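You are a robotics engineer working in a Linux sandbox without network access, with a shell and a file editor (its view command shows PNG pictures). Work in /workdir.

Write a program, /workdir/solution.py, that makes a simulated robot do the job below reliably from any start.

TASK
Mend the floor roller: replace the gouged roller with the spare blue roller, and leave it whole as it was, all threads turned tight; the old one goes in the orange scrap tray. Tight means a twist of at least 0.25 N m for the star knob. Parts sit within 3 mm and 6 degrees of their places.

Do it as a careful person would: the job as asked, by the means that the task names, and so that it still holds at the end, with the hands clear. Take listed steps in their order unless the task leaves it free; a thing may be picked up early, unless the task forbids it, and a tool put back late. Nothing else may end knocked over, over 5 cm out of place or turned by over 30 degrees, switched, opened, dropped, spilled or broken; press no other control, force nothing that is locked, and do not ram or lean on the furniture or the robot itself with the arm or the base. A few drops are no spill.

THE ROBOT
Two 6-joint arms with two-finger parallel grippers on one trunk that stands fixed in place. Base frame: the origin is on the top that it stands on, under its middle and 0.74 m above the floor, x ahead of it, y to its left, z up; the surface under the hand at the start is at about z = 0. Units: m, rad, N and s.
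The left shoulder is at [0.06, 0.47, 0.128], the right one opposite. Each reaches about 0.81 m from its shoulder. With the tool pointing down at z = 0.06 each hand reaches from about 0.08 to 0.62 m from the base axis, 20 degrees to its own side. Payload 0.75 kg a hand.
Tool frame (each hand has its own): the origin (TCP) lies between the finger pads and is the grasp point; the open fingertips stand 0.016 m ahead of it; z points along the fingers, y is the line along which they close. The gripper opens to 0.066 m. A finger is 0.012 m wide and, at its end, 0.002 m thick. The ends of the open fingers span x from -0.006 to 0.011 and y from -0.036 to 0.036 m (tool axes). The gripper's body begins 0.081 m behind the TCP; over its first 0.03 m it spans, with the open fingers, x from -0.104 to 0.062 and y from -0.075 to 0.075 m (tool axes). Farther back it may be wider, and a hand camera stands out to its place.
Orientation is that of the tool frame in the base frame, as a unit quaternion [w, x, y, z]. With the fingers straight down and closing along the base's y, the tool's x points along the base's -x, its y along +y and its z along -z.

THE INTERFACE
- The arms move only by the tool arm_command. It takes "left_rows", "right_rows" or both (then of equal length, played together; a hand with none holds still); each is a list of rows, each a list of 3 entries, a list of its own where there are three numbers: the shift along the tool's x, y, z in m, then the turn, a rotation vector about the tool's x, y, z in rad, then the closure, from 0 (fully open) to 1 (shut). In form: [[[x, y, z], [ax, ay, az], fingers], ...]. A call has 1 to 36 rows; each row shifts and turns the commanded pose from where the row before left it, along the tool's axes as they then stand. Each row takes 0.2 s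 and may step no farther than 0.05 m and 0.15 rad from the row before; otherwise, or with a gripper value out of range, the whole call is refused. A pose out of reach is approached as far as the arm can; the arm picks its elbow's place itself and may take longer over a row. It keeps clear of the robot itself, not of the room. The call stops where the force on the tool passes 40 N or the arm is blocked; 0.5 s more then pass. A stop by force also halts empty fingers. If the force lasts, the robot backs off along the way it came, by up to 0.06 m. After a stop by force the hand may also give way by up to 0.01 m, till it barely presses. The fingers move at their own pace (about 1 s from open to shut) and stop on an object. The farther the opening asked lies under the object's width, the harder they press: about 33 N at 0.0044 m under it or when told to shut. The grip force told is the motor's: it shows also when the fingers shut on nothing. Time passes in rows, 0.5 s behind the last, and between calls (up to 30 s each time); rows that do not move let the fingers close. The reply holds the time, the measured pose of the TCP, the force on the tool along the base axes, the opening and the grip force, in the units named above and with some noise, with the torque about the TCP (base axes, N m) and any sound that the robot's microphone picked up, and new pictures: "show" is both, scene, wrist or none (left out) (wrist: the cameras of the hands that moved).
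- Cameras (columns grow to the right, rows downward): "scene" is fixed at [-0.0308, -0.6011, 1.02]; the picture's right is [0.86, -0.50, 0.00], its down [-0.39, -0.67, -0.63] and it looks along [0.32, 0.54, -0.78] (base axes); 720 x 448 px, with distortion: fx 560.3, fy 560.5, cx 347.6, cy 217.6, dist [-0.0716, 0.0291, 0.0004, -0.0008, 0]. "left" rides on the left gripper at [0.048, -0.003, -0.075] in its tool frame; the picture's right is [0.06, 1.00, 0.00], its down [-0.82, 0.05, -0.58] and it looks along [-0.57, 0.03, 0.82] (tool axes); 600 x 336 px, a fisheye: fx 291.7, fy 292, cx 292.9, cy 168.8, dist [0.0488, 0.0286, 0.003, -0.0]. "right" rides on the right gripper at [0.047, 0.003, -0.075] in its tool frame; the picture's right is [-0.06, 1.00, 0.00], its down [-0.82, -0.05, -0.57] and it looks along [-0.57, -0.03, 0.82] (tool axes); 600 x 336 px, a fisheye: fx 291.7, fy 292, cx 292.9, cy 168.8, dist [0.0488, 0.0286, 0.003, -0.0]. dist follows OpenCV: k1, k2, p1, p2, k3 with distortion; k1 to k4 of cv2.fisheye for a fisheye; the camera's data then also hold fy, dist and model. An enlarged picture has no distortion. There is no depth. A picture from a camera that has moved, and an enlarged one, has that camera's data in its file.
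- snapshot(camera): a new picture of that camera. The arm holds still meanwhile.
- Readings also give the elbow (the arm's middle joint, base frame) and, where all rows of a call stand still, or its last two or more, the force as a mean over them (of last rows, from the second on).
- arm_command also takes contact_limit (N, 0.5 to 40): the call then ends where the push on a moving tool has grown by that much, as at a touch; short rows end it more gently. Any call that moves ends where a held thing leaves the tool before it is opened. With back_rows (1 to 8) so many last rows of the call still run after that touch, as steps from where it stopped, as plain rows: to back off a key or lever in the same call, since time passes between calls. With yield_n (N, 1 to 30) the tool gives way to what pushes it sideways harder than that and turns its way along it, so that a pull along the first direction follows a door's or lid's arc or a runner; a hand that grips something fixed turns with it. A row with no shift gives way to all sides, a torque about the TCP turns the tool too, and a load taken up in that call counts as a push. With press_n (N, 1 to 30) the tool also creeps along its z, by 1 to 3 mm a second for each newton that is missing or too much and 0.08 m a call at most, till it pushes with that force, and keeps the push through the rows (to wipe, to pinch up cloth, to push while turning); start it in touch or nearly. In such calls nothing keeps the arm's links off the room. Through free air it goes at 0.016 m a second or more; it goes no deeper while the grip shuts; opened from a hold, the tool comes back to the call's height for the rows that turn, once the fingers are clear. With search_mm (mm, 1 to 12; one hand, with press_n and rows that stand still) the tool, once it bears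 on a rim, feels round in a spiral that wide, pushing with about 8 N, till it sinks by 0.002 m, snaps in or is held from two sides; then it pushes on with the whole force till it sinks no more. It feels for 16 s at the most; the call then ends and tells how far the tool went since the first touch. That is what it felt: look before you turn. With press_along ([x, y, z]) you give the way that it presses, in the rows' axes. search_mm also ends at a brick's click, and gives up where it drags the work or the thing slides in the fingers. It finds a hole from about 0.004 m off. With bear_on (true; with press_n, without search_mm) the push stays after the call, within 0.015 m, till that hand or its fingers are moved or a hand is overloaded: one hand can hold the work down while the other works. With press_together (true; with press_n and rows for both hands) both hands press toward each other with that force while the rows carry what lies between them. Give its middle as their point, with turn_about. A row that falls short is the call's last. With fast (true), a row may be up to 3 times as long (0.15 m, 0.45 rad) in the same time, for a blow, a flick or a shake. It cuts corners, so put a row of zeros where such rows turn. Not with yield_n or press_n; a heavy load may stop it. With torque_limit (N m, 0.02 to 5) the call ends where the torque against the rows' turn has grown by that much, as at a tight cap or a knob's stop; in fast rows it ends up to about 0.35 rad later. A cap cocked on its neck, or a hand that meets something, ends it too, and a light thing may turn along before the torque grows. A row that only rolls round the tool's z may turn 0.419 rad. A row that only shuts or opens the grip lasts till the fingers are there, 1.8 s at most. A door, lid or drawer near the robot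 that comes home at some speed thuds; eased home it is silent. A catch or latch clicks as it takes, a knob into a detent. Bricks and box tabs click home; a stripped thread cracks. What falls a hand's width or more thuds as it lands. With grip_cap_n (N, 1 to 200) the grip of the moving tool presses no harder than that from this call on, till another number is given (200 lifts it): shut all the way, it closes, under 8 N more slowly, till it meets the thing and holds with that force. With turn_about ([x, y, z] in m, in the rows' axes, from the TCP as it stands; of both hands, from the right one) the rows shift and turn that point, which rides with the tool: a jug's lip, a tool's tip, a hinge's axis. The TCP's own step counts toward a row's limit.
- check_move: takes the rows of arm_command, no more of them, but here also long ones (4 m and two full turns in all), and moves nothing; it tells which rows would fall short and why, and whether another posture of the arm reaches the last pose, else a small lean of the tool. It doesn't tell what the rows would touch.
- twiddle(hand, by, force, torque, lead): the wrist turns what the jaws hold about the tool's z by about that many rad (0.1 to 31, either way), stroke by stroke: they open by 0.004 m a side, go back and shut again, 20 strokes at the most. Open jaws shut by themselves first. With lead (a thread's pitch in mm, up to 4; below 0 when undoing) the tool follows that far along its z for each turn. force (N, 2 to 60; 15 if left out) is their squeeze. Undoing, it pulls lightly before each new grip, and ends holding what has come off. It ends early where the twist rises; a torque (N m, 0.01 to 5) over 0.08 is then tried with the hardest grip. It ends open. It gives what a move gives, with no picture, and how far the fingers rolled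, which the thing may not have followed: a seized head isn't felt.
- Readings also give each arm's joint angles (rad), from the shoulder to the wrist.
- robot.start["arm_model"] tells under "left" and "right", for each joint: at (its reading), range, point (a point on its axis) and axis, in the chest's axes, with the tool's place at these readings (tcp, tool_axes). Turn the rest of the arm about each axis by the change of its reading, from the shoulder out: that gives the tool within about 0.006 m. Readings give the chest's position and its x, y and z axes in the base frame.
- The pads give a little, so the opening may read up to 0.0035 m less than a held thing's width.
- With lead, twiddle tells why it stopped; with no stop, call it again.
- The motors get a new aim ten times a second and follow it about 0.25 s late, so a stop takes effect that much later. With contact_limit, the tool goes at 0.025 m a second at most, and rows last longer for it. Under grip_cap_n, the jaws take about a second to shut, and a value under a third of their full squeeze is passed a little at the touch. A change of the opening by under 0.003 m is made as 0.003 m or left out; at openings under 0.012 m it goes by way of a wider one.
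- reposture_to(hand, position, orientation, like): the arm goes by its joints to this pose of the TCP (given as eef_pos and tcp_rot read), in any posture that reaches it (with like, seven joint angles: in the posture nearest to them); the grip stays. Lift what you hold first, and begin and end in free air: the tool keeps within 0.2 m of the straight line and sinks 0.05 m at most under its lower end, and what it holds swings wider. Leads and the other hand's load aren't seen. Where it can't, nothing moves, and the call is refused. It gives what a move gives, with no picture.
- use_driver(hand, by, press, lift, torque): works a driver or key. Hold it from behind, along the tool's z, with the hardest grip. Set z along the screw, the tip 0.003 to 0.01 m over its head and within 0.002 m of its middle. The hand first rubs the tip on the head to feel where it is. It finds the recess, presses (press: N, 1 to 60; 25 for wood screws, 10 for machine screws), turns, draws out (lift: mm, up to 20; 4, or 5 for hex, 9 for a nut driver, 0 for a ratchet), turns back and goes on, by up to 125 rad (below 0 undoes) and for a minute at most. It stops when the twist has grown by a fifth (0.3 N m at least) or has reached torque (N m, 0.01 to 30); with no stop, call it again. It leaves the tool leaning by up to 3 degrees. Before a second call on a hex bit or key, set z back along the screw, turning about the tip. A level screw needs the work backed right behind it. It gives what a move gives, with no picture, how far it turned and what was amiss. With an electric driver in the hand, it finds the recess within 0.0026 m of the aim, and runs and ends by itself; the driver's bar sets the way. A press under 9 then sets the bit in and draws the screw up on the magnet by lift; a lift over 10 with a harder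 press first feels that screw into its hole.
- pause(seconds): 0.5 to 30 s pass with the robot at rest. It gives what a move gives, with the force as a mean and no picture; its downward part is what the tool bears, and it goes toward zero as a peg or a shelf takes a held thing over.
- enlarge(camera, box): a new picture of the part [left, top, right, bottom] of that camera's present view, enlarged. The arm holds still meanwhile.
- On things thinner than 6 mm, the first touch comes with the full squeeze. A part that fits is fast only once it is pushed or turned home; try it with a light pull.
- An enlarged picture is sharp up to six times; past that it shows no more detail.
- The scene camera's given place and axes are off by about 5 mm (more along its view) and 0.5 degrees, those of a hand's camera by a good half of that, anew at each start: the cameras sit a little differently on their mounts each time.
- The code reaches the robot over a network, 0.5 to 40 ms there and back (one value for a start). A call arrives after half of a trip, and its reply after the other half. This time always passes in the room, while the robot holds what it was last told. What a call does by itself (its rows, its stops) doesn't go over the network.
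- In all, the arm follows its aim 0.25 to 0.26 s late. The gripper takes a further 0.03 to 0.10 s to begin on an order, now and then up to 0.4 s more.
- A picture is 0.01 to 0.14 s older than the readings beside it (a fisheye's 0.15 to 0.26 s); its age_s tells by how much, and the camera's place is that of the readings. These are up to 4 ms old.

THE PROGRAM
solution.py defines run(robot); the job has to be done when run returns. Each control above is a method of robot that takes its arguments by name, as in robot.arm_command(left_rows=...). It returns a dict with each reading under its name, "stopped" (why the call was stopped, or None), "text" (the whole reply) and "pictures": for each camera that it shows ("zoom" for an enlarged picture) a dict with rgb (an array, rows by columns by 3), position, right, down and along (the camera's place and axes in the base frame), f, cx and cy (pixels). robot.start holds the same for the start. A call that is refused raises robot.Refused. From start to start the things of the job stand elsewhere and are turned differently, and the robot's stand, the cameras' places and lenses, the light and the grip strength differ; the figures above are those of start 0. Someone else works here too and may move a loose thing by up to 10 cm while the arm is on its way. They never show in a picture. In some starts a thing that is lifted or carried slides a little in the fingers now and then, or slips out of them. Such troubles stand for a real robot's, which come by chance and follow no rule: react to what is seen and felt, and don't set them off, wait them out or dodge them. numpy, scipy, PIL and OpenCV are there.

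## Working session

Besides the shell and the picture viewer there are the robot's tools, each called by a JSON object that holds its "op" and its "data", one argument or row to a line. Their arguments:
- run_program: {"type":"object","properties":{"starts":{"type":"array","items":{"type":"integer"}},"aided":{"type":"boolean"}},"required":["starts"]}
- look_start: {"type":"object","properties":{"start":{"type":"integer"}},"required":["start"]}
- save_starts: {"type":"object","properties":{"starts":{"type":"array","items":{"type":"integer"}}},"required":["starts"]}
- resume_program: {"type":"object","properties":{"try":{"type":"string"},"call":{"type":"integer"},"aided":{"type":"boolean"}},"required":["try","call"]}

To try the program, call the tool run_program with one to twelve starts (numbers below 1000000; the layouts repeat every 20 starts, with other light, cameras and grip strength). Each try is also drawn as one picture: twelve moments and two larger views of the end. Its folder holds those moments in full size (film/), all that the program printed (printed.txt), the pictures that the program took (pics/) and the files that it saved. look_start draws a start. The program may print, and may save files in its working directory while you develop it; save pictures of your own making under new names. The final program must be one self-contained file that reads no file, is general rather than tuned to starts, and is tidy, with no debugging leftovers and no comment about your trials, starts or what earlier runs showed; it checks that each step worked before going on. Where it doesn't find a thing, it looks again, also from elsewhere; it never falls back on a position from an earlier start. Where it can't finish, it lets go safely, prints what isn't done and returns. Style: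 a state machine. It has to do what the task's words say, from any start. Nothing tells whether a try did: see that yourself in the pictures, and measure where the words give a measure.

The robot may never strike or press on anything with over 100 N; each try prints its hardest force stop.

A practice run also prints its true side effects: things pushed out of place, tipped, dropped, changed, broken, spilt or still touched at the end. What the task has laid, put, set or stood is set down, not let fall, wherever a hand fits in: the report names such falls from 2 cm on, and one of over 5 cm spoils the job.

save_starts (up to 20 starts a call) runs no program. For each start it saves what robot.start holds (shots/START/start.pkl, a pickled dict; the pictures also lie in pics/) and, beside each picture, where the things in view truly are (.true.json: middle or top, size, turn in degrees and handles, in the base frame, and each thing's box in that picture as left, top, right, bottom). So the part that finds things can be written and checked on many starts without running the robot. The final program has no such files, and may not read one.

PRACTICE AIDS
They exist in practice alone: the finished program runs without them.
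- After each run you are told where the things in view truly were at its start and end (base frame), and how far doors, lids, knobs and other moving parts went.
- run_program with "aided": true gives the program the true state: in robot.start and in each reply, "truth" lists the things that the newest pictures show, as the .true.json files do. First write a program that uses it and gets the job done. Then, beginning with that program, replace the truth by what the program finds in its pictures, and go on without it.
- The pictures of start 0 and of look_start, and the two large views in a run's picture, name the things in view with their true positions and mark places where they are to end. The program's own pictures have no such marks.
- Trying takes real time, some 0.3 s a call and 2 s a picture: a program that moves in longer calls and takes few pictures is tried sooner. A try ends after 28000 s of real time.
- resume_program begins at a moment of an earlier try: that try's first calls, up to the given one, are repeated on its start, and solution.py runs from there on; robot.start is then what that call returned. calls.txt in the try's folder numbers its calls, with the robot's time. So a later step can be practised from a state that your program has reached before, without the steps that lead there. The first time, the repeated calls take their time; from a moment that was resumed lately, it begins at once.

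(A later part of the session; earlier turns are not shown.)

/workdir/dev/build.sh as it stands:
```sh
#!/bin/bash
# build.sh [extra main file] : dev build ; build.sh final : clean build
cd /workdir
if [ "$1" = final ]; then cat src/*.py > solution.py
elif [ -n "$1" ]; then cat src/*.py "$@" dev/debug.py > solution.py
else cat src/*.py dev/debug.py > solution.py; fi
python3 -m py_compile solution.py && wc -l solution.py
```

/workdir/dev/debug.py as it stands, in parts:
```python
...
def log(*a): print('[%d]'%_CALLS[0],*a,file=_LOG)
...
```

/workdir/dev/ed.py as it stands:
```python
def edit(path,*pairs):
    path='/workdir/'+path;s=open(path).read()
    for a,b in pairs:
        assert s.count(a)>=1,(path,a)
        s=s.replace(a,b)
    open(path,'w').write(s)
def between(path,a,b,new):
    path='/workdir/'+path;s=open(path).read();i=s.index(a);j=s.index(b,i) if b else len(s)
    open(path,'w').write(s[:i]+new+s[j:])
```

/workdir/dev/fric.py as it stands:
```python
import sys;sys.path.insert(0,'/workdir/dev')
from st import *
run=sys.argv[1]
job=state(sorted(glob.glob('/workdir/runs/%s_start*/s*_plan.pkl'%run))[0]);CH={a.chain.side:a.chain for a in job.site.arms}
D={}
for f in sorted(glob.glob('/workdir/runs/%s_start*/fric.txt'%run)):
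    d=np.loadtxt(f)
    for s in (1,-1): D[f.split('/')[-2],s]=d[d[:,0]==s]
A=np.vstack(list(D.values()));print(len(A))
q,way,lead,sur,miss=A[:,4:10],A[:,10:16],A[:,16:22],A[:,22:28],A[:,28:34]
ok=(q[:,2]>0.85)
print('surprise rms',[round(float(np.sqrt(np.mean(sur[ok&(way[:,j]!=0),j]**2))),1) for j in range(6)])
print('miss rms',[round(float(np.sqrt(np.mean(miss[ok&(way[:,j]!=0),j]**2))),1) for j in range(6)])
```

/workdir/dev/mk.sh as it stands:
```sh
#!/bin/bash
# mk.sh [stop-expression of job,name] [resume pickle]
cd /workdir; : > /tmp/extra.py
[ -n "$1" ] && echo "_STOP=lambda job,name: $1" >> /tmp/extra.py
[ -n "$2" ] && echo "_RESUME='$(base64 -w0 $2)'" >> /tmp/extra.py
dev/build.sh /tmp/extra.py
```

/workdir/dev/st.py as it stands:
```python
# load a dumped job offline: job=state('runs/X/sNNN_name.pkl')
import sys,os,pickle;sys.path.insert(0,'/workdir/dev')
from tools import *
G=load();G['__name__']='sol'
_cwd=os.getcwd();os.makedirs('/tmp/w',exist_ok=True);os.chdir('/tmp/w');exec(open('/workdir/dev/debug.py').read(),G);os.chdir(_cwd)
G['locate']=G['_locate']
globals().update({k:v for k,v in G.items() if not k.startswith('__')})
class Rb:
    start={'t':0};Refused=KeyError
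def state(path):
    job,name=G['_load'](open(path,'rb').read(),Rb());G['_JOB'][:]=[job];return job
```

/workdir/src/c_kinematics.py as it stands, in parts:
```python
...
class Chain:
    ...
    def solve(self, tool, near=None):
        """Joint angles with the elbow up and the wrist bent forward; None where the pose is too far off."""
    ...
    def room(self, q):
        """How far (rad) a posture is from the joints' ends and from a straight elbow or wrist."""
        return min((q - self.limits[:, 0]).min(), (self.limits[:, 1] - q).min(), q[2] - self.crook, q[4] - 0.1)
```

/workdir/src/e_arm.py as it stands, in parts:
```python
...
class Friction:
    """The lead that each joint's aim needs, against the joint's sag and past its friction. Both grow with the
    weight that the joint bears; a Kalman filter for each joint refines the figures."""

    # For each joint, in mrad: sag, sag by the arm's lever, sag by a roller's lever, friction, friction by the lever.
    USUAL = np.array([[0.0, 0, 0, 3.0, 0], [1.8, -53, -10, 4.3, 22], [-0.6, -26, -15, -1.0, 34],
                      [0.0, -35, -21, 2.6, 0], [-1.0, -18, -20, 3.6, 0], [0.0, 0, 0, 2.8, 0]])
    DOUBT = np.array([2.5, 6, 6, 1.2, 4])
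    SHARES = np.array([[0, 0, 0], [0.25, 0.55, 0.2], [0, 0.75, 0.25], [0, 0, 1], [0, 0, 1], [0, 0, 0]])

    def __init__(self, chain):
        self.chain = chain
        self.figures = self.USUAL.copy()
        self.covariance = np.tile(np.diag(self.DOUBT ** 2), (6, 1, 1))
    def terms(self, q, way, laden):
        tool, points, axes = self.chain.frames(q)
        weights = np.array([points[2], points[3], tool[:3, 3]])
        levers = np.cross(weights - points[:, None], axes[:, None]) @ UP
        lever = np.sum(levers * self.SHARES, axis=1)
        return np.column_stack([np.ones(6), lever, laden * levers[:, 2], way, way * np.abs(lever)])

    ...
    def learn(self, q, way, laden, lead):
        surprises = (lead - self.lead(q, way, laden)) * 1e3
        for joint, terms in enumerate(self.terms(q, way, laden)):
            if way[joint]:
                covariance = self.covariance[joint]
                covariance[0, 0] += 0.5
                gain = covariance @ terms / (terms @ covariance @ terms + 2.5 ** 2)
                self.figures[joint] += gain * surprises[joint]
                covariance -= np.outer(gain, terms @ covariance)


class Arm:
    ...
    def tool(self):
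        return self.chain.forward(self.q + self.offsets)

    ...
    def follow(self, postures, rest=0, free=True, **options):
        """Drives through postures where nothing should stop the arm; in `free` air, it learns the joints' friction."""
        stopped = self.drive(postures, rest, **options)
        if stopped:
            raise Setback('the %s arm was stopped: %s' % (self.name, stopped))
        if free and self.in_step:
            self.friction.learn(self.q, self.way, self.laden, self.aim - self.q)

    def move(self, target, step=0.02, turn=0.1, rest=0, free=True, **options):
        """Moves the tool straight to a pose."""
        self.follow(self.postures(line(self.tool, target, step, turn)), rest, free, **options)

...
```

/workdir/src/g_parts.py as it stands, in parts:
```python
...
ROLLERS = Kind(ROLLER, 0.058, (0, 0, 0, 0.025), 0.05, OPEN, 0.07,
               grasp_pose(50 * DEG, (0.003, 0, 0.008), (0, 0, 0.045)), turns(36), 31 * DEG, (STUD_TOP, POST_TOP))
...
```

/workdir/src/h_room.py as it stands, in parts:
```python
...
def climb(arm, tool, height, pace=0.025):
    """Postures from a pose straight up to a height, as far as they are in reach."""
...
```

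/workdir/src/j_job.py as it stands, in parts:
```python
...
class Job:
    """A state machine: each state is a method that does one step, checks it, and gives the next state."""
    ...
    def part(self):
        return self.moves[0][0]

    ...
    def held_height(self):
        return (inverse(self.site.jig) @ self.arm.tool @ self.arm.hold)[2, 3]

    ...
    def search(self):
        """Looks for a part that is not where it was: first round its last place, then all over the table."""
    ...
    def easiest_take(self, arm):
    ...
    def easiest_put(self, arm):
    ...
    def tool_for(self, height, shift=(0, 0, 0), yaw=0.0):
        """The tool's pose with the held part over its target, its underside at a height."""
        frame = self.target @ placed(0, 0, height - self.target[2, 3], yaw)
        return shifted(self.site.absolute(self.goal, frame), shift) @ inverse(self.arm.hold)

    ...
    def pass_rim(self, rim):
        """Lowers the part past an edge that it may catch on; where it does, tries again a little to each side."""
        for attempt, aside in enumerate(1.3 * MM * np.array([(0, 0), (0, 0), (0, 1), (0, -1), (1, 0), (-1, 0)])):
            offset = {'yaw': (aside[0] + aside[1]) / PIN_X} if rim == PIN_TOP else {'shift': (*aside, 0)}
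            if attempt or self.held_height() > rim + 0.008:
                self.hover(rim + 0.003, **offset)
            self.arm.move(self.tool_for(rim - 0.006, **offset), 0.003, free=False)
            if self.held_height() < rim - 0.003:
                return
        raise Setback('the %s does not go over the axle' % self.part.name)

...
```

```bash
cd /workdir && cat >> dev/fric.py <<'EOF'
n=A[:,3]
for nm,m in [('n=1',n==1),('2-5',(n>1)&(n<6)),('6-15',(n>5)&(n<16)),('16-25',(n>15)&(n<26)),('>25',n>25),('q5<.6',q[:,4]<.6),('q5>.6',q[:,4]>.6),('q5>.6,n>15',(q[:,4]>.6)&(n>15)),('q5>.6,n<6',(q[:,4]>.6)&(n<6))]:
    print(nm,(m&ok).sum(),[round(float(np.sqrt(np.mean(sur[m&ok&(way[:,j]!=0),j]**2))),1) for j in range(6)],'mean*way',[round(float(np.mean((sur*way)[m&ok&(way[:,j]!=0),j])),1) for j in range(6)])
T=np.array([Friction(CH[int(r[0])]).terms(r[4:10],r[10:16],r[1]) for r in A])
for j in range(6):
    m=ok&(way[:,j]!=0)&(q[:,4]>.5);X=T[m,j];y=lead[m,j];w=np.ones(len(y))
    for _ in range(5):
        c=np.linalg.solve((X.T*w)@X+1e-3*np.eye(5),(X.T*w)@y);r=y-X@c;w=1/(1+(r/6)**2)
    print(j,m.sum(),c.round(1),'rms %.1f'%r.std(),'mad %.1f'%(1.48*np.median(abs(r))))
d=D[sorted(D)[int(sys.argv[2])]]
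for r in d[:45]: print(int(r[2]),int(r[3]),int(r[1]),r[4:10].round(1),r[10:16].astype(int),r[16:22].round().astype(int),r[22:28].round().astype(int))
EOF
python3 dev/fric.py 018 7
```

```text
1018
surprise rms [3.0, 3.6, 5.3, 4.1, 4.3, 5.5]
miss rms [3.0, 3.6, 5.3, 4.1, 4.3, 5.5]
n=1 218 [1.9, 2.6, 4.2, 3.1, 3.8, 3.5] mean*way [0.8, 0.6, -0.3, 0.2, -0.2, 0.3]
2-5 308 [2.3, 3.4, 4.9, 4.7, 4.2, 6.1] mean*way [0.4, 0.3, 0.2, 0.5, 0.4, 0.3]
6-15 156 [2.8, 4.3, 6.5, 3.3, 4.5, 4.5] mean*way [-0.1, 0.5, 0.3, 0.2, -0.2, 0.1]
16-25 166 [3.9, 3.7, 5.0, 3.5, 4.3, 5.2] mean*way [-0.6, -0.9, -0.1, 0.1, 0.1, -0.2]
>25 99 [3.9, 4.0, 6.7, 4.4, 4.3, 6.4] mean*way [-1.2, -0.3, -1.2, 0.4, -0.1, -0.1]
q5<.6 76 [2.4, 3.2, 4.0, 7.6, 4.0, 8.9] mean*way [0.6, -0.0, 0.9, 3.2, 0.9, 2.6]
q5>.6 871 [3.1, 3.6, 5.4, 3.6, 4.3, 5.1] mean*way [-0.1, 0.1, -0.2, 0.0, 0.0, -0.1]
q5>.6,n>15 264 [3.9, 3.8, 5.7, 3.8, 4.3, 5.7] mean*way [-0.8, -0.7, -0.6, 0.2, 0.0, -0.2]
q5>.6,n<6 456 [2.0, 3.1, 4.7, 3.8, 4.2, 5.0] mean*way [0.6, 0.4, -0.2, -0.0, 0.1, -0.2]
0 667 [-0.2  0.   0.   2.4  0. ] rms 2.8 mad 2.3
1 895 [  1.1 -50.5  -3.7   2.6  30.1] rms 3.1 mad 3.0
2 903 [  1.9 -36.3  -8.    1.5  21.7] rms 4.9 mad 4.0
3 748 [  0.4 -40.9 -15.2   2.4   5.4] rms 3.7 mad 2.8
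4 757 [ -0.2 -16.1 -19.9   3.7  -3.6] rms 4.0 mad 4.0
5 757 [0.3 0.  0.  2.9 0. ] rms 5.0 mad 4.4
22 20 0 [ 1.4 -0.7  1.9 -0.7  1.6 -2.2] [ 1 -1  1 -1 -1 -1] [ -6  -9   0   0 -10 -15] [ -9  -2  -1   7  -4 -12]
25 8 0 [ 1.7 -0.2  1.5 -0.8  1.7 -1.8] [ 1  1 -1 -1  1  1] [  4   0 -17  -9   6   2] [ 6  1  1 -6  6  3]
29 4 0 [ 1.5  0.   1.3 -0.6  1.5 -2. ] [-1  1 -1  1 -1 -1] [ -3  -1 -22   0   0  -4] [ 2  2 -4  0  6  4]
33 21 0 [1.2 0.2 1.1 0.  1.5 0.2] [-1 -1  1  1 -1  1] [ -2 -27  -5   3  -2  -1] [ 1  2 -5 -1  2 -2]
36 4 0 [1.2 0.2 1.3 0.  1.4 0.2] [ 0 -1  1 -1 -1  1] [ -2 -31   3  -3  -6   5] [-1 -4  5 -2 -3  4]
80 21 0 [ 0.9 -0.1  2.3  0.1  0.7 -0.1] [-1  1  1  1 -1 -1] [ 1  3 -4 -4 -4  5] [ 4  3 -3 -7  0 12]
82 3 0 [ 0.9  0.   2.3  0.2  0.6 -0.4] [-1  1  1  1 -1 -1] [ -2  -1   2   4 -10  -2] [ 0 -1  3  2 -6  0]
86 4 0 [ 0.9 -0.1  2.2  0.2  0.7 -0.3] [ 0 -1 -1 -1  1  1] [  1 -17 -19   3   5  -4] [ 1  3 -2  5  2 -7]
89 21 0 [ 1.3  0.3  1.1 -0.5  1.6 -1.8] [ 1  1 -1 -1  1 -1] [  1  -7 -12  -5  -1  -7] [ 0 -4  8 -1 -5 -3]
91 4 0 [ 1.3  0.2  1.3 -0.5  1.4 -1.7] [-1 -1  1 -1 -1  1] [ -3 -27  -2  -4  -4   8] [-1  2 -2  0  2  7]
94 4 0 [ 1.3  0.2  1.2 -0.5  1.5 -1.8] [ 0  1 -1  1  1 -1] [ -2  -6 -17  -2   4   0] [-2 -2  1 -1  1  3]
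96 31 0 [ 1.5  0.4  1.7 -0.   1.5 -0.1] [ 1  1  1  1 -1  1] [ 2 -7  4  3 -4  8] [ 0 -3  4  2 -1  5]
98 3 0 [ 1.5  0.4  1.8 -0.   1.4 -0.1] [-1  1  1  1 -1  1] [-3 -4  0  5  1  7] [-1  1  0  2  4  3]
102 5 0 [ 1.5  0.4  1.7  0.   1.6 -0.1] [ 0 -1 -1  0  1 -1] [  2 -28 -16   1   3  -5] [ 2 -1 -3  0 -3 -4]
105 25 0 [ 1.5  0.4  1.1 -0.8  1.8 -1.4] [ 1 -1  1  1 -1  1] [  0 -28  -8   1   0   0] [-1  4 -9  4  4 -5]
107 6 0 [ 1.5  0.4  1.3 -0.8  1.7 -1.2] [ 1  1  1  1 -1  1] [ 2 -1 -5 -2  3  4] [ 1  5 -3 -1  5  1]
110 9 1 [ 1.5  0.4  1.  -0.8  1.9 -1.5] [ 0  1 -1 -1  1 -1] [  2  -6 -19 -10   2  -2] [ 2  3  4 -2 -3  1]
112 27 1 [ 1.3 -0.1  2.4 -0.9  1.2 -0.8] [-1  1  1 -1 -1  1] [ 0  0 -8 -4  4  0] [ 2 -1 -4  2  3 -3]
114 3 1 [ 1.3  0.   2.5 -0.9  1.2 -0.6] [ 1  1  1 -1 -1  1] [  3   2   2 -11   1   7] [ 2  1  8 -6 -2  5]
118 6 0 [ 1.3 -0.1  2.4 -0.8  1.3 -0.8] [ 0 -1 -1  1  1 -1] [  0 -18 -11  -4   3  -2] [ 0 -4  2 -2 -3  1]
121 33 0 [ 1.3  0.2  1.4 -0.2  1.3  1. ] [-1  1  1 -1 -1  1] [ -1  -7 -11  -3   7   4] [  0  -4 -11   1  10   0]
123 3 0 [ 1.3  0.2  1.5 -0.3  1.2  1. ] [ 0  1  1 -1 -1  1] [-2 -3 -7 -3  3  4] [-2  2 -3  0  4  0]
126 10 0 [ 1.3  0.2  1.2 -0.2  1.5  1. ] [ 0  1 -1  1  1 -1] [ -1  -3 -20  -3   5  -2] [-1  1  0 -3 -1  0]
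128 25 0 [ 1.3 -0.3  2.5 -0.3  0.7  1.1] [ 1  1  1 -1 -1  1] [ 3 -1 -1 -6 -2  3] [ 0 -4  4 -2 -3 -1]
130 3 0 [ 1.3 -0.2  2.6 -0.4  0.5  1.2] [ 0  1  1 -1 -1  1] [  2   2   1 -11  -1  16] [ 2  1  5 -7 -1 12]
134 4 0 [ 1.3 -0.3  2.5 -0.3  0.7  1.1] [ 0 -1 -1  1  1 -1] [  3 -10 -19 -10   9  12] [ 3  4 -4 -8  4 12]
137 22 0 [-0.  -0.4  1.5  0.   1.8  0. ] [-1 -1 -1  1  1 -1] [  1 -13 -18   0   6   1] [ 2 -1  0  3  0 -2]
188 23 0 [ 1.3 -0.3  2.5 -0.4  0.7  1.3] [ 1  1  1 -1 -1  1] [ 5  3 -1 -9 -4 11] [ 2  1  2 -2 -4  1]
190 4 0 [ 1.3 -0.2  2.6 -0.5  0.6  1.4] [-1  1  1 -1 -1  1] [ -1   7   0 -16  -5  15] [ 0  5  3 -8 -4  5]
191 1 0 [ 1.3 -0.2  2.6 -0.5  0.6  1.4] [-1  1 -1  0  0  0] [ -2   0 -13  -4  -2   1] [-2 -4  0  4 -3 -7]
194 4 0 [ 1.3 -0.2  2.5 -0.4  0.7  1.3] [ 0 -1 -1  1  1 -1] [  2 -12 -16   3   2  -9] [  1   1  -2   9  -2 -14]
196 24 0 [ 1.3  0.2  1.2 -0.2  1.5  1. ] [-1 -1  1  1 -1  1] [ -2 -29   1  -3  -6   6] [-1 -2  3  1 -3 -2]
199 2 0 [ 1.3  0.2  1.3 -0.2  1.4  1. ] [-1 -1  1  0 -1  1] [ -1 -32   5  -4  -6   5] [ 0 -5  7  1 -3 -2]
200 1 0 [ 1.3  0.2  1.3 -0.2  1.4  1. ] [-1 -1  1  0  0  0] [ -2 -28   0  -4  -3   5] [-1  0 -1  1 -3  1]
207 4 0 [ 1.3  0.2  1.4 -0.2  1.3  1. ] [ 0 -1 -1  1  1 -1] [  1 -27 -18  -3   2  -6] [ 1  1  0  0 -1 -6]
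211 32 0 [ 1.2 -0.   2.2 -0.7  1.5 -0.7] [-1  1  1 -1 -1  1] [-1  1 -1 -5 -1  1] [ 0  1 -1  4  2 -5]
213 6 0 [ 1.2  0.1  2.3 -0.7  1.3 -0.6] [-1  1  1 -1 -1  1] [-4  3 -1 -5  2  5] [-2  3 -1  2  3  1]
216 4 1 [ 1.2  0.1  2.3 -0.7  1.4 -0.6] [ 0 -1 -1  1  1 -1] [ -2 -23 -10  -5   5  -2] [-2 -3  1  0 -3  1]
218 26 1 [ 1.5  0.4  1.  -0.8  1.8 -1.4] [ 1 -1  1  1 -1  1] [  1 -32  -4  -8   2   0] [-1  2 -1  0  4 -5]
221 1 1 [ 1.5  0.4  1.  -0.8  1.8 -1.4] [1 1 1 0 0 0] [ 2 -6 -1 -7  3 -2] [ 0  1  2  3  2 -2]
222 2 1 [ 1.5  0.4  1.1 -0.8  1.8 -1.4] [ 1 -1  1  0 -1  1] [  5 -38  11  -8  -7  10] [ 3 -5 13  2 -5  6]
223 1 1 [ 1.5  0.4  1.1 -0.8  1.8 -1.4] [1 0 1 0 0 0] [  5 -34   0  -8   0   3] [  2 -12  -1   2  -1   2]
224 1 1 [ 1.5  0.4  1.1 -0.8  1.8 -1.4] [ 1 -1  1  0  0  0] [  6 -34   0  -8   0   1] [ 3  0  0  2  0 -1]
225 1 1 [ 1.5  0.4  1.1 -0.8  1.8 -1.4] [1 0 0 0 0 0] [  5 -34   0  -8   0  -1] [  1 -13   8   2   0  -2]
232 6 0 [ 1.5  0.4  1.1 -0.8  1.8 -1.4] [ 0  1 -1 -1  1 -1] [  3  -4 -18  -9   4  -3] [ 1  1 -4  0  1 -1]
```

```bash
cd /workdir && cat > /tmp/e.py <<'EOF'
import sys;sys.path.insert(0,'/workdir/dev')
from ed import *
between('src/e_arm.py','    USUAL = np.array','    SHARES','''    USUAL = np.array([[0.0, 0, 0, 2.6, 0], [1.1, -50, -4, 2.6, 30], [1.9, -36, -8, 1.5, 22],
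                      [0.0, -41, -15, 2.6, 0], [0.0, -16, -20, 3.4, 0], [0.0, 0, 0, 2.9, 0]])
    DOUBT = np.array([1.5, 5, 4, 1.0, 4])
    SCATTER = (2.5, 3.0, 4.5, 4.0, 4.0, 5.0)
''')
edit('src/e_arm.py',("surprises = (lead - self.lead(q, way, laden)) * 1e3","surprises = np.clip((lead - self.lead(q, way, laden)) * 1e3, -10, 10)"),
("terms + 2.5 ** 2)","terms + self.SCATTER[joint] ** 2)"),("covariance[0, 0] += 0.5","covariance[0, 0] += 0.2"))
edit('src/c_kinematics.py',("q[2] - self.crook, q[4] - 0.1)","q[2] - self.crook - 0.25, q[4] - 0.1)"),("from the joints' ends and from a straight elbow or wrist","from the joints' ends and from a nearly straight elbow or wrist"))
EOF
python3 /tmp/e.py; sed -n '/\[146\]/,/\[160\]/p' runs/018_start96/log.txt | cut -c1-200; ls runs/018_start96/s1[45]*; cat > /tmp/x.py <<'EOF'
def lift(self):
    arm=self.arm
    for k in range(24):
        arm.follow(climb(arm, arm.tool, arm.tool[2, 3] + 0.005, 0.012)[1:],rest=2,free=False)
    return None
Job.lift=lift
EOF
```

```text
[146]   travel r 26 t 310 [243. 103. 204.] miss [-0.2  0.1 -0.6] [-0.2  0.2  0.1] lead [ -1. -39.   6. -12.  -7.   8.] F [ 1. 22.  1.] Mz -0.17 t6 -0.01 w 66.1 g 0
[147]    fit 27 jig score 0.68 n 668 moved [-0.6 -0.4 -1.8] [-0.   0.1  0.1]
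[147]    fit 28 jig score 0.68 n 668 moved [ 0. -0. -0.] [ 0. -0.  0.]
[147]    chi2 6
[147] == grasp gouged roller -> tray right t 310 cpu 15
[148]   grasp r 6 t 312 [243. 102. 141.] miss [ 0.3 -0.4 -2.5] [-0.3  0.  -0.4] lead [ -2. -14.   9.  -9. -13.   2.] F [0. 1. 4.] Mz -0.18 t6 -0.05 w 66.1 g 0
[149]   grasp r 1 t 313 [243. 104. 144.] miss [0.6 2.  0.4] [ 0.5 -0.1  0.1] lead [ -2. -42. -11.  -3.  -1.  -4.] F [ 1.  1. -5.] Mz 0.15 t6 -0.00 w 66.1 g 0
[150]   grasp r 1 t 313 [243. 102. 142.] miss [ 0.  -0.6 -1.3] [ 0.  -0.  -0.1] lead [ -2. -40.   0.   1.  -6. -11.] F [ 1. 19. -1.] Mz -0.2 t6 -0.01 w 66.1 g 0
[151]   grasp r 2 t 314 [243. 102. 136.] miss [-0.  -0.9  0.4] [ 0.2  0.  -0.1] lead [-2. -5. -3. -6. -4. -3.] F [0. 1. 4.] Mz -0.18 t6 -0.01 w 66.1 g 0
[152]   grasp r 1 t 316 [242. 102. 132.]  lead [ -3. -11.  -4.  -4.  -2.   2.] F [1. 5. 3.] Mz -0.2 t6 -0.04 w 47.2 g 33
[152]    hold [1.1 0.2 3.2] [ 0.4 -0.  -0.3]
[152] == lift gouged roller -> tray right t 316 cpu 15
[153]    reply arm_command 317.9 stopped in row 6 (right hand): the held thing left the tool; the commanded pose is now the measured one ['stopped in row 6 (right hand): the held thing left the tool; 
[153]   lift r 15 t 318 [244. 103. 187.] miss [   2.5    1.2 -104.7] [ 0.3 -0.3 -0. ] held [  2.7   1.4 140.4] lead [0. 0. 0. 0. 0. 0.] F [ 0.  0. -2.] Mz 0.19 t6 0.02 w 11.7 g 33
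[153]    !! Setback('the right arm was stopped: stopped in row 6 (right hand): the held thing left the tool; the commanded pose is now the measured one')
[153] == recover gouged roller -> tray right t 318 cpu 15
[154]   recover r 5 t 320 [245. 104. 234.] miss [0.7 0.4 7.6] [ 0.7 -0.4  0.2] lead [-1. -4. -5.  3.  0. -1.] F [ 0. -9. -5.] Mz 0.14 t6 0.04 w 65.9 g 0
[154] == search_axle gouged roller -> tray right t 320 cpu 15
[155]    sync False dt 0.7 moved [-2. -1. -3.  1. -0. -2.] None
[156]   travel r 7 t 323 [212.  72. 335.] miss [ 0.2 -1.1  5.3] [ 0.4 -0.1  0.2] lead [ -6. -34.  -2.  -1.  -6.   1.] F [-1. -0. -6.] Mz 0.05 t6 -0.01 w 65.9 g 0
[157]    fit 29 jig score 0.62 n 847 moved [0.8 0.6 0.5] [ 0.2 -0.1 -0.1]
[157]    fit 30 jig score 0.62 n 848 moved [0. 0. 0.] [ 0. -0. -0.]
[157]    chi2 2
[157]    fit 31 ROLLER score 0.58 n 104 moved [-0.8 -0.8 -0.1] [-1.7  0.9 -0. ]
[157]    seated gouged roller [-0.8 -0.8 85.9] tilt [0.9 1.7] yaw -0
[157] == plan gouged roller -> tray right t 323 cpu 16
[157]    take [0.    0.    0.086] 20 put [ 0.353 -0.166  0.004] 158 right
[157] == find gouged roller -> tray right t 323 cpu 16
[158]    sync True dt 1.8 moved [-4. -2.  7.  2. -8. -1.] None
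[159]   travel r 8 t 328 [244. 102. 208.] miss [ 1.8 -0.1  2.8] [ 0.2 -0.  -0. ] lead [  2. -38.  11.  -9.  -9.   8.] F [ 1. 19.  3.] Mz -0.18 t6 -0.04 w 65.9 g 0
[160]    fit 32 jig score 0.67 n 685 moved [-0.5 -0.2 -1.2] [-0.  -0.2  0.1]
runs/018_start96/s141_plan.pkl
runs/018_start96/s143_find.pkl
runs/018_start96/s147_grasp.pkl
runs/018_start96/s153_recover.pkl
runs/018_start96/s157_find.pkl
runs/018_start96/s157_plan.pkl
```

```bash
cd /workdir && echo "_RESUME='$(base64 -w0 runs/018_start96/s147_grasp.pkl)'" >> /tmp/x.py && dev/build.sh /tmp/x.py
```

```text
1988 solution.py
```

{"op": "resume_program", "data": {
  "try": "018_start96",
  "call": 147
}}

```text
start 96: the program ran to its end; ended at 342 s after 28 calls; force stops 0; side effects: jr gouged is still touched; picture: runs/019_start96/film.png
truly, at the start (base frame, m): blue roller middle [0.25, 0.1, 0.049], turned -90.0 degrees; nylon spacer middle [0.25, 0.1, 0.082], turned -90.0 degrees; spare blue roller middle [0.31, -0.02, 0.029], turned -154.0 degrees; nylon spacer middle [0.25, 0.1, 0.148], turned -90.0 degrees; blue roller middle [0.25, 0.1, 0.181], turned -90.0 degrees; side plate bar middle [0.271, 0.1, 0.215], turned -90.0 degrees; star knob middle [0.25, 0.1, 0.233], turned -90.0 degrees; gouged roller middle [0.25, 0.1, 0.115], turned -90.0 degrees; scrap top [0.35, -0.17, 0.004], turned -90.0 degrees; hand roller frame middle [0.4, 0.1, 0.121], turned -90.0 degrees; roller leaflet middle [0.439, 0.42, 0.133], turned -98.0 degrees; orange scrap tray middle [0.35, -0.17, 0.015], turned -90.0 degrees
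truly, at the end (base frame, m): blue roller middle [0.25, 0.1, 0.049], turned -90.0 degrees; nylon spacer middle [0.25, 0.101, 0.082], turned -90.0 degrees; spare blue roller middle [0.31, -0.02, 0.029], turned -154.0 degrees; nylon spacer middle [0.276, 0.324, 0.004], turned -131.0 degrees; blue roller middle [0.146, -0.026, 0.029], turned 9.0 degrees; side plate bar middle [0.092, 0.177, 0.004], turned 30.0 degrees; star knob middle [0.234, 0.24, 0.014], turned -90.0 degrees; gouged roller middle [0.25, 0.103, 0.232], turned -86.0 degrees; scrap top [0.35, -0.17, 0.004], turned -90.0 degrees; hand roller frame middle [0.399, 0.101, 0.121], turned -90.0 degrees; roller leaflet middle [0.439, 0.42, 0.133], turned -98.0 degrees; orange scrap tray middle [0.35, -0.17, 0.015], turned -90.0 degrees
real 47 s, calls 175
```

```bash
cd /workdir && sed -E 's/ miss \[[^]]*\] \[[^]]*\]//' runs/019_start96/log.txt | cut -c1-170
```

```text
[147] == grasp gouged roller -> tray right t 310 cpu 1
[148]   grasp r 6 t 311 [243. 102. 142.] lead [ -2. -11.   8. -13. -11.   9.] F [-1.  1.  5.] Mz -0.19 t6 -0.05 w 66.1 g 0
[149]   grasp r 1 t 312 [243. 103. 144.] lead [ -2. -41. -13.  -4.  -6.  -4.] F [ 0.  2. -5.] Mz -0.07 t6 0.01 w 66.1 g 0
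[150]   grasp r 3 t 313 [243. 101. 133.] lead [-1. -5. -9. -5.  1. -3.] F [-1.  2.  4.] Mz -0.16 t6 -0.03 w 66.1 g 0
[151]   grasp r 1 t 315 [241. 101. 131.]  lead [-5. -9. -9. -3. -2. -3.] F [-0.  3.  3.] Mz -0.22 t6 -0.01 w 47.0 g 32
[151]    hold [2.3 0.2 4.2] [ 0.4 -0.  -0.2]
[151] == lift gouged roller -> tray right t 315 cpu 1
[152]   lift r 1 t 316 [242. 102. 140.] held [ 1.9  0.9 95.1] lead [ -4. -38. -17.  -1.   1.  -5.] F [-1.  2. -8.] Mz 0.19 t6 0.04 w 47.2 g 32
[153]   lift r 1 t 318 [242. 103. 145.] held [ 2.   1.5 99.4] lead [ -4. -44. -21.  -4.   1.  -4.] F [-0.  3. -9.] Mz 0.16 t6 0.03 w 47.0 g 32
[154]   lift r 1 t 319 [242. 104. 149.] held [  1.8   2.2 103.5] lead [ -4. -43. -21.  -4.   3.  -4.] F [-0.  2. -8.] Mz 0.2 t6 0.07 w 47.0 g 32
[155]   lift r 1 t 320 [242. 104. 153.] held [  2.    2.3 107.5] lead [ -4. -43. -21.  -6.   1.   1.] F [-1.  0. -9.] Mz 0.18 t6 0.07 w 47.0 g 33
[156]   lift r 1 t 321 [242. 104. 156.] held [  2.    2.3 110.9] lead [ -3. -42. -26.  -6.   4.  -5.] F [-2.  2. -9.] Mz 0.17 t6 0.10 w 47.0 g 33
[157]   lift r 1 t 322 [242. 104. 161.] held [  2.    2.4 116.2] lead [ -4. -38. -29.  -2.   6. -12.] F [-0.  2. -8.] Mz 0.22 t6 0.09 w 47.0 g 33
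[158]   lift r 1 t 323 [242. 104. 167.] held [  2.1   2.2 121.5] lead [ -4. -40. -24.  -5.   1.  -4.] F [-0.  2. -7.] Mz 0.2 t6 0.11 w 47.0 g 33
[159]   lift r 1 t 324 [242. 104. 171.] held [  2.    2.4 126. ] lead [ -4. -43. -21.  -6.  -1.   1.] F [ 0.  1. -8.] Mz 0.23 t6 0.12 w 47.0 g 33
[160]   lift r 1 t 325 [242. 104. 175.] held [  1.9   2.4 129.9] lead [ -3. -42. -23.  -8.   2.  -2.] F [-1.  0. -8.] Mz 0.17 t6 0.09 w 47.0 g 33
[161]   lift r 1 t 326 [243. 104. 181.] held [  2.2   2.5 136.2] lead [ -2. -37. -26.  -6.   4.  -3.] F [-0.  2. -8.] Mz 0.17 t6 0.09 w 47.0 g 33
[162]   lift r 1 t 328 [243. 104. 187.] held [  2.3   2.7 141.5] lead [ -2. -42. -19.  -8.  -2.   0.] F [ 0.  2. -9.] Mz 0.13 t6 0.07 w 47.0 g 33
[163]   lift r 1 t 329 [243. 105. 193.] held [  2.4   3.3 147.9] lead [ -2. -42. -18.  -6.  -1.   1.] F [-0. -1. -7.] Mz 0.17 t6 0.11 w 47.0 g 33
[164]   lift r 1 t 330 [243. 105. 198.] held [  2.3   3.5 153. ] lead [ -2. -41. -22.  -6.   0.  -1.] F [ 1.  3. -7.] Mz 0.14 t6 0.04 w 47.0 g 34
[165]   lift r 1 t 331 [243. 105. 203.] held [  2.5   3.5 158.3] lead [ -2. -41. -22.  -6.  -0.   1.] F [-0.  1. -8.] Mz 0.18 t6 0.12 w 47.0 g 33
[166]   lift r 1 t 332 [243. 105. 210.] held [  2.7   3.5 164.7] lead [ -1. -41. -17.  -9.  -3.   4.] F [-0. -3. -7.] Mz 0.15 t6 0.12 w 47.0 g 33
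[167]   lift r 1 t 333 [243. 105. 217.] held [  2.7   3.8 172.1] lead [ -1. -40. -16.  -8.  -3.   4.] F [-1. -1. -7.] Mz 0.13 t6 0.11 w 47.0 g 33
[168]   lift r 1 t 334 [243. 105. 224.] held [  2.5   3.7 178.7] lead [ -1.  -9. -17. -11.  -3.   5.] F [ -2. -20.  -4.] Mz 0.1 t6 0.10 w 47.0 g 33
[169]   lift r 1 t 335 [243. 106. 228.] held [  2.5   4.1 182.9] lead [ -1. -11. -23.  -6.   1.  -3.] F [ -1. -19.  -7.] Mz 0.15 t6 0.09 w 47.0 g 33
[170]   lift r 1 t 336 [243. 106. 234.] held [  2.7   4.1 188.4] lead [ -1. -11. -20.  -7.  -2.  -2.] F [ -1. -23.  -8.] Mz 0.17 t6 0.13 w 47.0 g 33
[171]   lift r 1 t 338 [243. 106. 238.] held [  2.5   3.8 192.4] lead [ -1.  -7. -30.  -8.   3.  -4.] F [ -1. -22.  -7.] Mz 0.12 t6 0.09 w 47.0 g 33
[172]   lift r 1 t 339 [243. 106. 241.] held [  2.7   4.1 196. ] lead [ -2.  -8. -32.  -3.   6. -10.] F [ -2. -18.  -7.] Mz 0.15 t6 0.04 w 47.0 g 33
[173]   lift r 1 t 340 [244. 106. 246.] held [  3.    4.2 200.3] lead [ -1.  -7. -30.  -4.   5.  -7.] F [ -1. -19.  -7.] Mz 0.15 t6 0.07 w 47.0 g 33
[174]   lift r 1 t 341 [243. 106. 252.] held [  2.8   4.2 206.4] lead [ -1.  -7. -25.  -6.   2.  -3.] F [ -2. -18.  -6.] Mz 0.09 t6 0.06 w 47.0 g 33
[175]   lift r 1 t 342 [244. 105. 258.] held [  3.    4.1 212.9] lead [ -2.  -7. -25.  -4.   1.  -8.] F [ -1. -18.  -8.] Mz 0.16 t6 0.01 w 47.0 g 33
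```

```bash
cd /workdir && for f in runs/017_start*/log.txt runs/018_start*/log.txt; do grep -B2 -A3 "== lift gouged" $f | grep -vE "==|reply|sync|fit" | head -3 | sed -E 's/ miss \[[^]]*\] \[[^]]*\]//; s/F \[.*(w [0-9.]+).*/\1/; s/ +/ /g' | tr '\n' ' ' | sed -E "s/^/${f:5:12} /" | sed -E 's/lead \[[^]]*\]//g; s/t [0-9]+ //g' | cut -c1-200; echo; done
```

```text
018_start103 [143] grasp r 1 [198. -1. 134.]  w 47.2 [143] hold [-0.6 0.1 1.1] [ 0.2 0.2 -0.1] [144] lift r 15 [200. 0. 204.] held [ 2.1 1. 156.1]  w 11.7 

018_start107 [161] grasp r 1 [296. 47. 133.]  w 48.3 [161] hold [0. 0. 1.9] [0.1 0. 0.1] [162] lift r 15 [298. 48. 298.] held [ 2.1 2. 250.8]  w 48.3 

018_start108 [144] grasp r 1 [150. -3. 134.]  w 49.1 [144] hold [ 0.6 -0. 0.7] [-0.1 -0. -0.1] [145] lift r 15 [151. -3. 297.] held [ 0.9 1.2 249.3]  w 49.1 









sed: -e expression #1, char 18: unknown option to 's'
sed: -e expression #1, char 18: unknown option to 's'
sed: -e expression #1, char 18: unknown option to 's'
sed: -e expression #1, char 18: unknown option to 's'
sed: -e expression #1, char 18: unknown option to 's'
sed: -e expression #1, char 18: unknown option to 's'
sed: -e expression #1, char 18: unknown option to 's'
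sed: -e expression #1, char 18: unknown option to 's'
sed: -e expression #1, char 18: unknown option to 's'
sed: -e expression #1, char 18: unknown option to 's'
sed: -e expression #1, char 18: unknown option to 's'
sed: -e expression #1, char 18: unknown option to 's'
sed: -e expression #1, char 18: unknown option to 's'
sed: -e expression #1, char 18: unknown option to 's'
sed: -e expression #1, char 18: unknown option to 's'
sed: -e expression #1, char 18: unknown option to 's'
sed: -e expression #1, char 18: unknown option to 's'
sed: -e expression #1, char 18: unknown option to 's'
sed: -e expression #1, char 18: unknown option to 's'
sed: -e expression #1, char 18: unknown option to 's'
sed: -e expression #1, char 18: unknown option to 's'
```

```bash
cd /workdir && python3 - <<'EOF'
import glob,re
for f in sorted(glob.glob('runs/01[78]_start*/log.txt')):
    L=open(f).read().split('\n')[:3000]
    for i,l in enumerate(L):
        if '== lift gouged' in l and 'hold' in L[i-1]:
            nx=next(x for x in L[i+1:] if '  lift' in x)
            print(f[5:17],L[i-2].split()[2],re.search(r'w [\d.]+ g \d+',L[i-2]).group(),re.search(r'hold \[[^]]*\]',L[i-1]).group(),re.search(r'held \[[^]]*\]',nx).group(),re.search(r'w [\d.]+',nx).group())
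EOF
```

```text
017_start60/ l w 47.2 g 30 hold [-0.6  0.   0.4] held [  0.5  -1.5 242. ] w 47.2
017_start62/ l w 47.3 g 29 hold [-0.2  0.2 -0.3] held [ -0.6  -0.2 242.9] w 47.3
017_start63/ r w 47.3 g 33 hold [-0.5  0.1  1. ] held [ -0.6   0.2 236.5] w 47.3
017_start65/ r w 48.3 g 33 hold [-0.   0.1  1.6] held [  0.5   1.  241.5] w 48.3
017_start66/ r w 48.0 g 33 hold [-0.8 -0.  -0. ] held [  0.1   0.3 242.2] w 48.0
017_start67/ r w 48.3 g 31 hold [0.4 0.  1.4] held [ -1.2   1.2 241.7] w 48.3
017_start69/ l w 47.2 g 30 hold [-0.7  0.1 -1.2] held [ -1.2   1.8 244.3] w 47.2
017_start71/ r w 48.0 g 32 hold [-0.6  0.   1. ] held [  0.3   1.7 242.6] w 48.0
017_start72/ l w 47.2 g 33 hold [0.4 0.1 0.6] held [  1.   -2.4 240.4] w 47.2
017_start73/ l w 48.0 g 32 hold [-0.4 -0.1  1.8] held [ -0.5  -3.7 240.6] w 48.0
017_start75/ l w 47.2 g 33 hold [-0.   0.   2.7] held [  0.6   1.2 244.9] w 47.2
017_start78/ r w 49.1 g 31 hold [1.  0.1 1.6] held [ -0.2   0.7 236.1] w 49.1
018_start103 r w 47.2 g 32 hold [-0.6  0.1  1.1] held [  2.1   1.  156.1] w 11.7
018_start103 r w 47.2 g 32 hold [-0.5 -0.  -0.1] held [  0.6   2.1 247.7] w 47.2
018_start107 r w 48.3 g 31 hold [0.  0.  1.9] held [  2.1   2.  250.8] w 48.3
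018_start108 r w 49.1 g 29 hold [ 0.6 -0.   0.7] held [  0.9   1.2 249.3] w 49.1
018_start66/ r w 48.0 g 33 hold [-0.3  0.2  2.6] held [  1.   -1.5 246.9] w 48.0
018_start71/ r w 48.1 g 33 hold [-0.4  0.1  1.5] held [ -0.7  -0.8 246.3] w 48.1
018_start78/ r w 49.1 g 31 hold [-0.2 -0.   0.2] held [  0.3   0.7 139.1] w 11.6
018_start78/ r w 48.2 g 32 hold [0.  0.  1.2] held [ -1.    0.4 244.3] w 48.2
018_start84/ r w 48.1 g 33 hold [-1.5 -0.   0.4] held [  0.2  -0.5 247.5] w 48.0
018_start90/ l w 48.1 g 33 hold [-0.2  0.   1.8] held [  1.2  -0.5 244.9] w 48.1
018_start94/ r w 47.1 g 33 hold [-0.4  0.1  0.1] held [  0.1  -0.7 160.1] w 11.7
018_start94/ r w 47.1 g 33 hold [0.5 0.1 1.3] held [ -1.1   0.  248.9] w 47.1
018_start96/ r w 47.2 g 33 hold [1.1 0.2 3.2] held [  2.7   1.4 140.4] w 11.7
018_start96/ r w 47.0 g 33 hold [-0.3  0.1  1.2] held [  1.7   1.7 246.5] w 47.0
018_start97/ l w 47.3 g 28 hold [-0.7 -0.1  1.7] held [ -0.4   0.5 245. ] w 47.3
018_start99/ r w 47.1 g 33 hold [-1.3  0.2  2.3] held [  0.5  -1.8 246.7] w 47.1
```

```bash
cd /workdir && grep -B14 -A3 -m1 '!!' runs/018_start97/log.txt | sed -E 's/ miss \[[^]]*\] \[[^]]*\]//; s/lead \[[^]]*\]//; s/ +/ /g' | cut -c1-170; echo; grep -B3 -A16 -m1 '!!' runs/018_start107/log.txt | sed -E 's/ miss \[[^]]*\] \[[^]]*\]//; s/lead \[[^]]*\]//; s/ +/ /g' | cut -c1-150; for f in runs/018_start*/log.txt; do echo -n "$(grep -c 'pass_rim [lr]' $f) "; done
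```

```text
[257] hover l 1 t 441 [259. 105. 250.] held [ -0.9 0.8 234.2] F [-2. 3. -1.] Mz 0.09 t6 -0.03 w 31.0 g 29
[258] hover l 1 t 442 [260. 106. 247.] held [ -0.2 2.1 231.1] F [-1. 3. -0.] Mz -0.11 t6 0.01 w 31.0 g 30
[259] hover l 1 t 443 [261. 106. 250.] held [ 0.5 1.3 234.3] F [-0. -2. -5.] Mz -0.09 t6 0.02 w 31.0 g 29
[260] pass_rim l 4 t 444 [261. 105. 244.] held [ 1.2 1. 228. ] F [ 2. -11. 8.] Mz 0.09 t6 -0.05 w 31.0 g 29
[261] hover l 2 t 445 [262. 103. 248.] held [ 1.1 -1.2 232. ] F [-3. 12. -6.] Mz -0.13 t6 -0.01 w 31.0 g 29
[262] hover l 1 t 446 [261. 104. 249.] held [ 0.4 -0.3 233.3] F [ 4. -13. 4.] Mz 0.0 t6 -0.03 w 31.0 g 29
[263] hover l 1 t 447 [260. 103. 249.] held [ -0.1 -1.2 232.9] F [-2. 8. -5.] Mz -0.02 t6 -0.01 w 31.0 g 29
[264] pass_rim l 3 t 448 [262. 101. 243.] held [ 1.4 -3. 226.9] F [ 2. -7. 13.] Mz 0.15 t6 -0.08 w 31.0 g 28
[265] pass_rim l 5 t 450 [261. 104. 243.] held [ 1.3 -1.1 227.1] F [ 1. -11. 12.] Mz 0.17 t6 -0.00 w 31.0 g 29
[266] hover l 1 t 450 [261. 104. 243.] held [ 1.3 -0.3 227. ] F [-3. 8. -2.] Mz -0.1 t6 0.04 w 31.0 g 30
[267] hover l 1 t 451 [261. 104. 240.] held [ 0.4 -0.5 223.6] F [-2. 11. -6.] Mz -0.17 t6 -0.02 w 31.0 g 28
[268] pass_rim l 3 t 452 [261. 103. 234.] held [ 0.8 -1.2 217.6] F [-1. -5. 11.] Mz 0.26 t6 0.04 w 31.0 g 28
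[269] thread_on l 1 t 453 [261. 104. 234.] held [ 0.7 -0.5 217.5] F [ 3. -13. 6.] Mz 0.22 t6 0.02 w 31.0 g 28
[270] thread_on l 3 t 454 [261. 103. 230.] held [ 0.8 -1.1 214.2] F [-1. 0. 9.] Mz 0.18 t6 -0.01 w 31.0 g 29
[270] !! Setback('the side plate does not get down to its seat')
[270] == recover side plate -> axle left t 454 cpu 22
[270] == lift side plate -> axle left t 454 cpu 22
[271] lift l 4 t 456 [262. 104. 262.] held [ 2.1 -0.9 246. ] F [ 0. -0. -6.] Mz -0.19 t6 -0.03 w 31.0 g 29

[94] == lift side plate -> table left t 199 cpu 10
[95] reply arm_command 201.0 stopped in row 4 (left hand): the held thing left the tool; the commanded pose is now the measured one ['stopped in row 4
[95] lift l 4 t 201 [316. 45. 260.] held [ 0.6 -2.3 246.6] F [ 2. -8. 4.] Mz 0.17 t6 0.03 w 0.0 g 24
[95] !! Setback('the left arm was stopped: stopped in row 4 (left hand): the held thing left the tool; the commanded pose is now the measured one')
[95] == recover side plate -> table left t 201 cpu 10
[96] recover l 5 t 203 [315. 48. 309.] F [-4. 14. -9.] Mz -0.17 t6 -0.02 w 46.2 g 0
[96] == search_axle side plate -> table left t 203 cpu 10
[97] sync False dt 0.8 moved [-0. 2. -6. -0. 3. -3.] None
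[98] travel l 3 t 206 [254. 47. 330.] F [ 2. -16. 8.] Mz -0.22 t6 -0.06 w 46.2 g 0
[99] fit 18 jig score 0.57 n 811 moved [-0. -0.2 0.7] [ 0. -0.1 -0. ]
[99] fit 19 jig score 0.56 n 813 moved [0. 0. 0.2] [ 0. -0. -0.]
[99] chi2 2
[99] fit 20 PLATE score 0.78 n 252 moved [0.6 0. 0.2] [ 0. 0.6 -0.2]
[99] seated side plate [ 0.6 0. 211.2] tilt [ 0.6 -0. ] yaw -0
[99] == plan side plate -> table left t 206 cpu 11
[99] take [0. 0. 0.211] 0 put [0.1555 0.0918 0. ] 120 left
[99] == find side plate -> table left t 206 cpu 12
[100] sync True dt 2.3 moved [-0. -1. -1. 0. 1. 2.] None
[101] travel l 3 t 209 [315. 47. 283.] F [-0. -1. 4.] Mz 0.17 t6 0.03 w 46.2 g 0
[102] fit 21 jig score 0.79 n 632 moved [-0.1 0.4 0.1] [ 0. 0.1 -0.1]
9 10 8 8 0 8 8 10 8 8 14 0 
```

```bash
cd /workdir && python3 - <<'EOF'
import sys;sys.path.insert(0,'/workdir/dev')
from ed import *
edit('src/j_job.py',("""self.arm.move(self.tool_for(rim - 0.006, **offset), 0.003, free=False)
            if self.held_height() < rim - 0.003:""","""self.arm.move(self.tool_for(rim - 0.007, **offset), 0.003, free=False)
            if self.held_height() < rim - 0.0043:"""))
EOF
cat > /tmp/a.py <<'EOF'
import sys;sys.path.insert(0,'/workdir/dev')
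from st import *
for p in sorted(glob.glob('/workdir/runs/018_start*/s*_plan.pkl')):
    job=state(p)
    if not job.moves or job.part.kind is not ROLLERS or job.goal=='table': continue
    o=[(job.easiest_take(a)[0],job.easiest_put(a)[0]) for a in job.site.arms]
    print(p[18:],job.part.name[:6],np.round(o,1).tolist())
EOF
python3 /tmp/a.py; dev/mk.sh "job.setbacks>4"
```

```text
start103/s134_plan.pkl gouged [[0.2, inf], [0.2, 0.0]]
start103/s148_plan.pkl gouged [[0.2, inf], [0.2, 0.0]]
start103/s165_plan.pkl spare  [[7.4, 0.2], [0.7, 0.2]]
start103/s225_plan.pkl outer  [[0.1, 0.2], [4.0, 0.2]]
start107/s150_plan.pkl gouged [[0.2, inf], [0.2, 0.1]]
start107/s172_plan.pkl spare  [[0.5, 0.2], [0.3, 0.2]]
start107/s231_plan.pkl outer  [[0.1, 0.2], [1.0, 0.2]]
start108/s135_plan.pkl gouged [[1.0, inf], [1.0, 0.0]]
start108/s156_plan.pkl spare  [[51.5, 1.0], [0.7, 1.0]]
start108/s208_plan.pkl outer  [[0.2, 0.2], [25.1, 0.2]]
start66/s135_plan.pkl gouged [[0.1, inf], [0.2, 0.1]]
start66/s155_plan.pkl spare  [[0.7, 0.1], [0.2, 0.2]]
start66/s209_plan.pkl outer  [[0.1, 0.1], [inf, 0.2]]
start71/s142_plan.pkl gouged [[0.1, 12.1], [0.2, 0.1]]
start78/s135_plan.pkl gouged [[1.8, inf], [1.8, 0.0]]
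start78/s152_plan.pkl gouged [[0.9, inf], [0.9, 0.0]]
start78/s170_plan.pkl spare  [[31.7, 0.9], [0.2, 0.9]]
start78/s223_plan.pkl outer  [[0.4, 0.2], [49.0, 0.2]]
start84/s137_plan.pkl gouged [[0.2, inf], [0.2, 0.0]]
start84/s158_plan.pkl spare  [[0.4, 0.2], [0.2, 0.2]]
start84/s217_plan.pkl outer  [[0.1, 0.2], [0.3, 0.2]]
start90/s143_plan.pkl gouged [[0.1, 0.5], [0.2, 0.1]]
start90/s161_plan.pkl spare  [[0.6, 0.1], [0.2, 0.2]]
start90/s219_plan.pkl outer  [[0.9, 0.1], [0.0, 0.2]]
start94/s138_plan.pkl gouged [[0.1, 2.2], [0.2, 0.1]]
start94/s154_plan.pkl gouged [[0.1, 2.2], [0.2, 0.1]]
start94/s172_plan.pkl spare  [[0.7, 0.1], [0.1, 0.2]]
start94/s229_plan.pkl outer  [[0.2, 0.1], [inf, 0.2]]
start96/s141_plan.pkl gouged [[0.1, 0.9], [0.2, 0.1]]
start96/s157_plan.pkl gouged [[0.1, 0.9], [0.2, 0.1]]
start96/s176_plan.pkl spare  [[1.3, 0.1], [0.8, 0.2]]
start96/s235_plan.pkl outer  [[5.2, 0.1], [0.2, 0.2]]
start97/s138_plan.pkl gouged [[0.1, 0.2], [0.2, 0.1]]
start97/s154_plan.pkl spare  [[0.4, 0.1], [0.1, 0.2]]
start97/s206_plan.pkl outer  [[0.3, 0.1], [inf, 0.2]]
start99/s138_plan.pkl gouged [[0.1, 1.3], [0.2, 0.1]]
1982 solution.py
```

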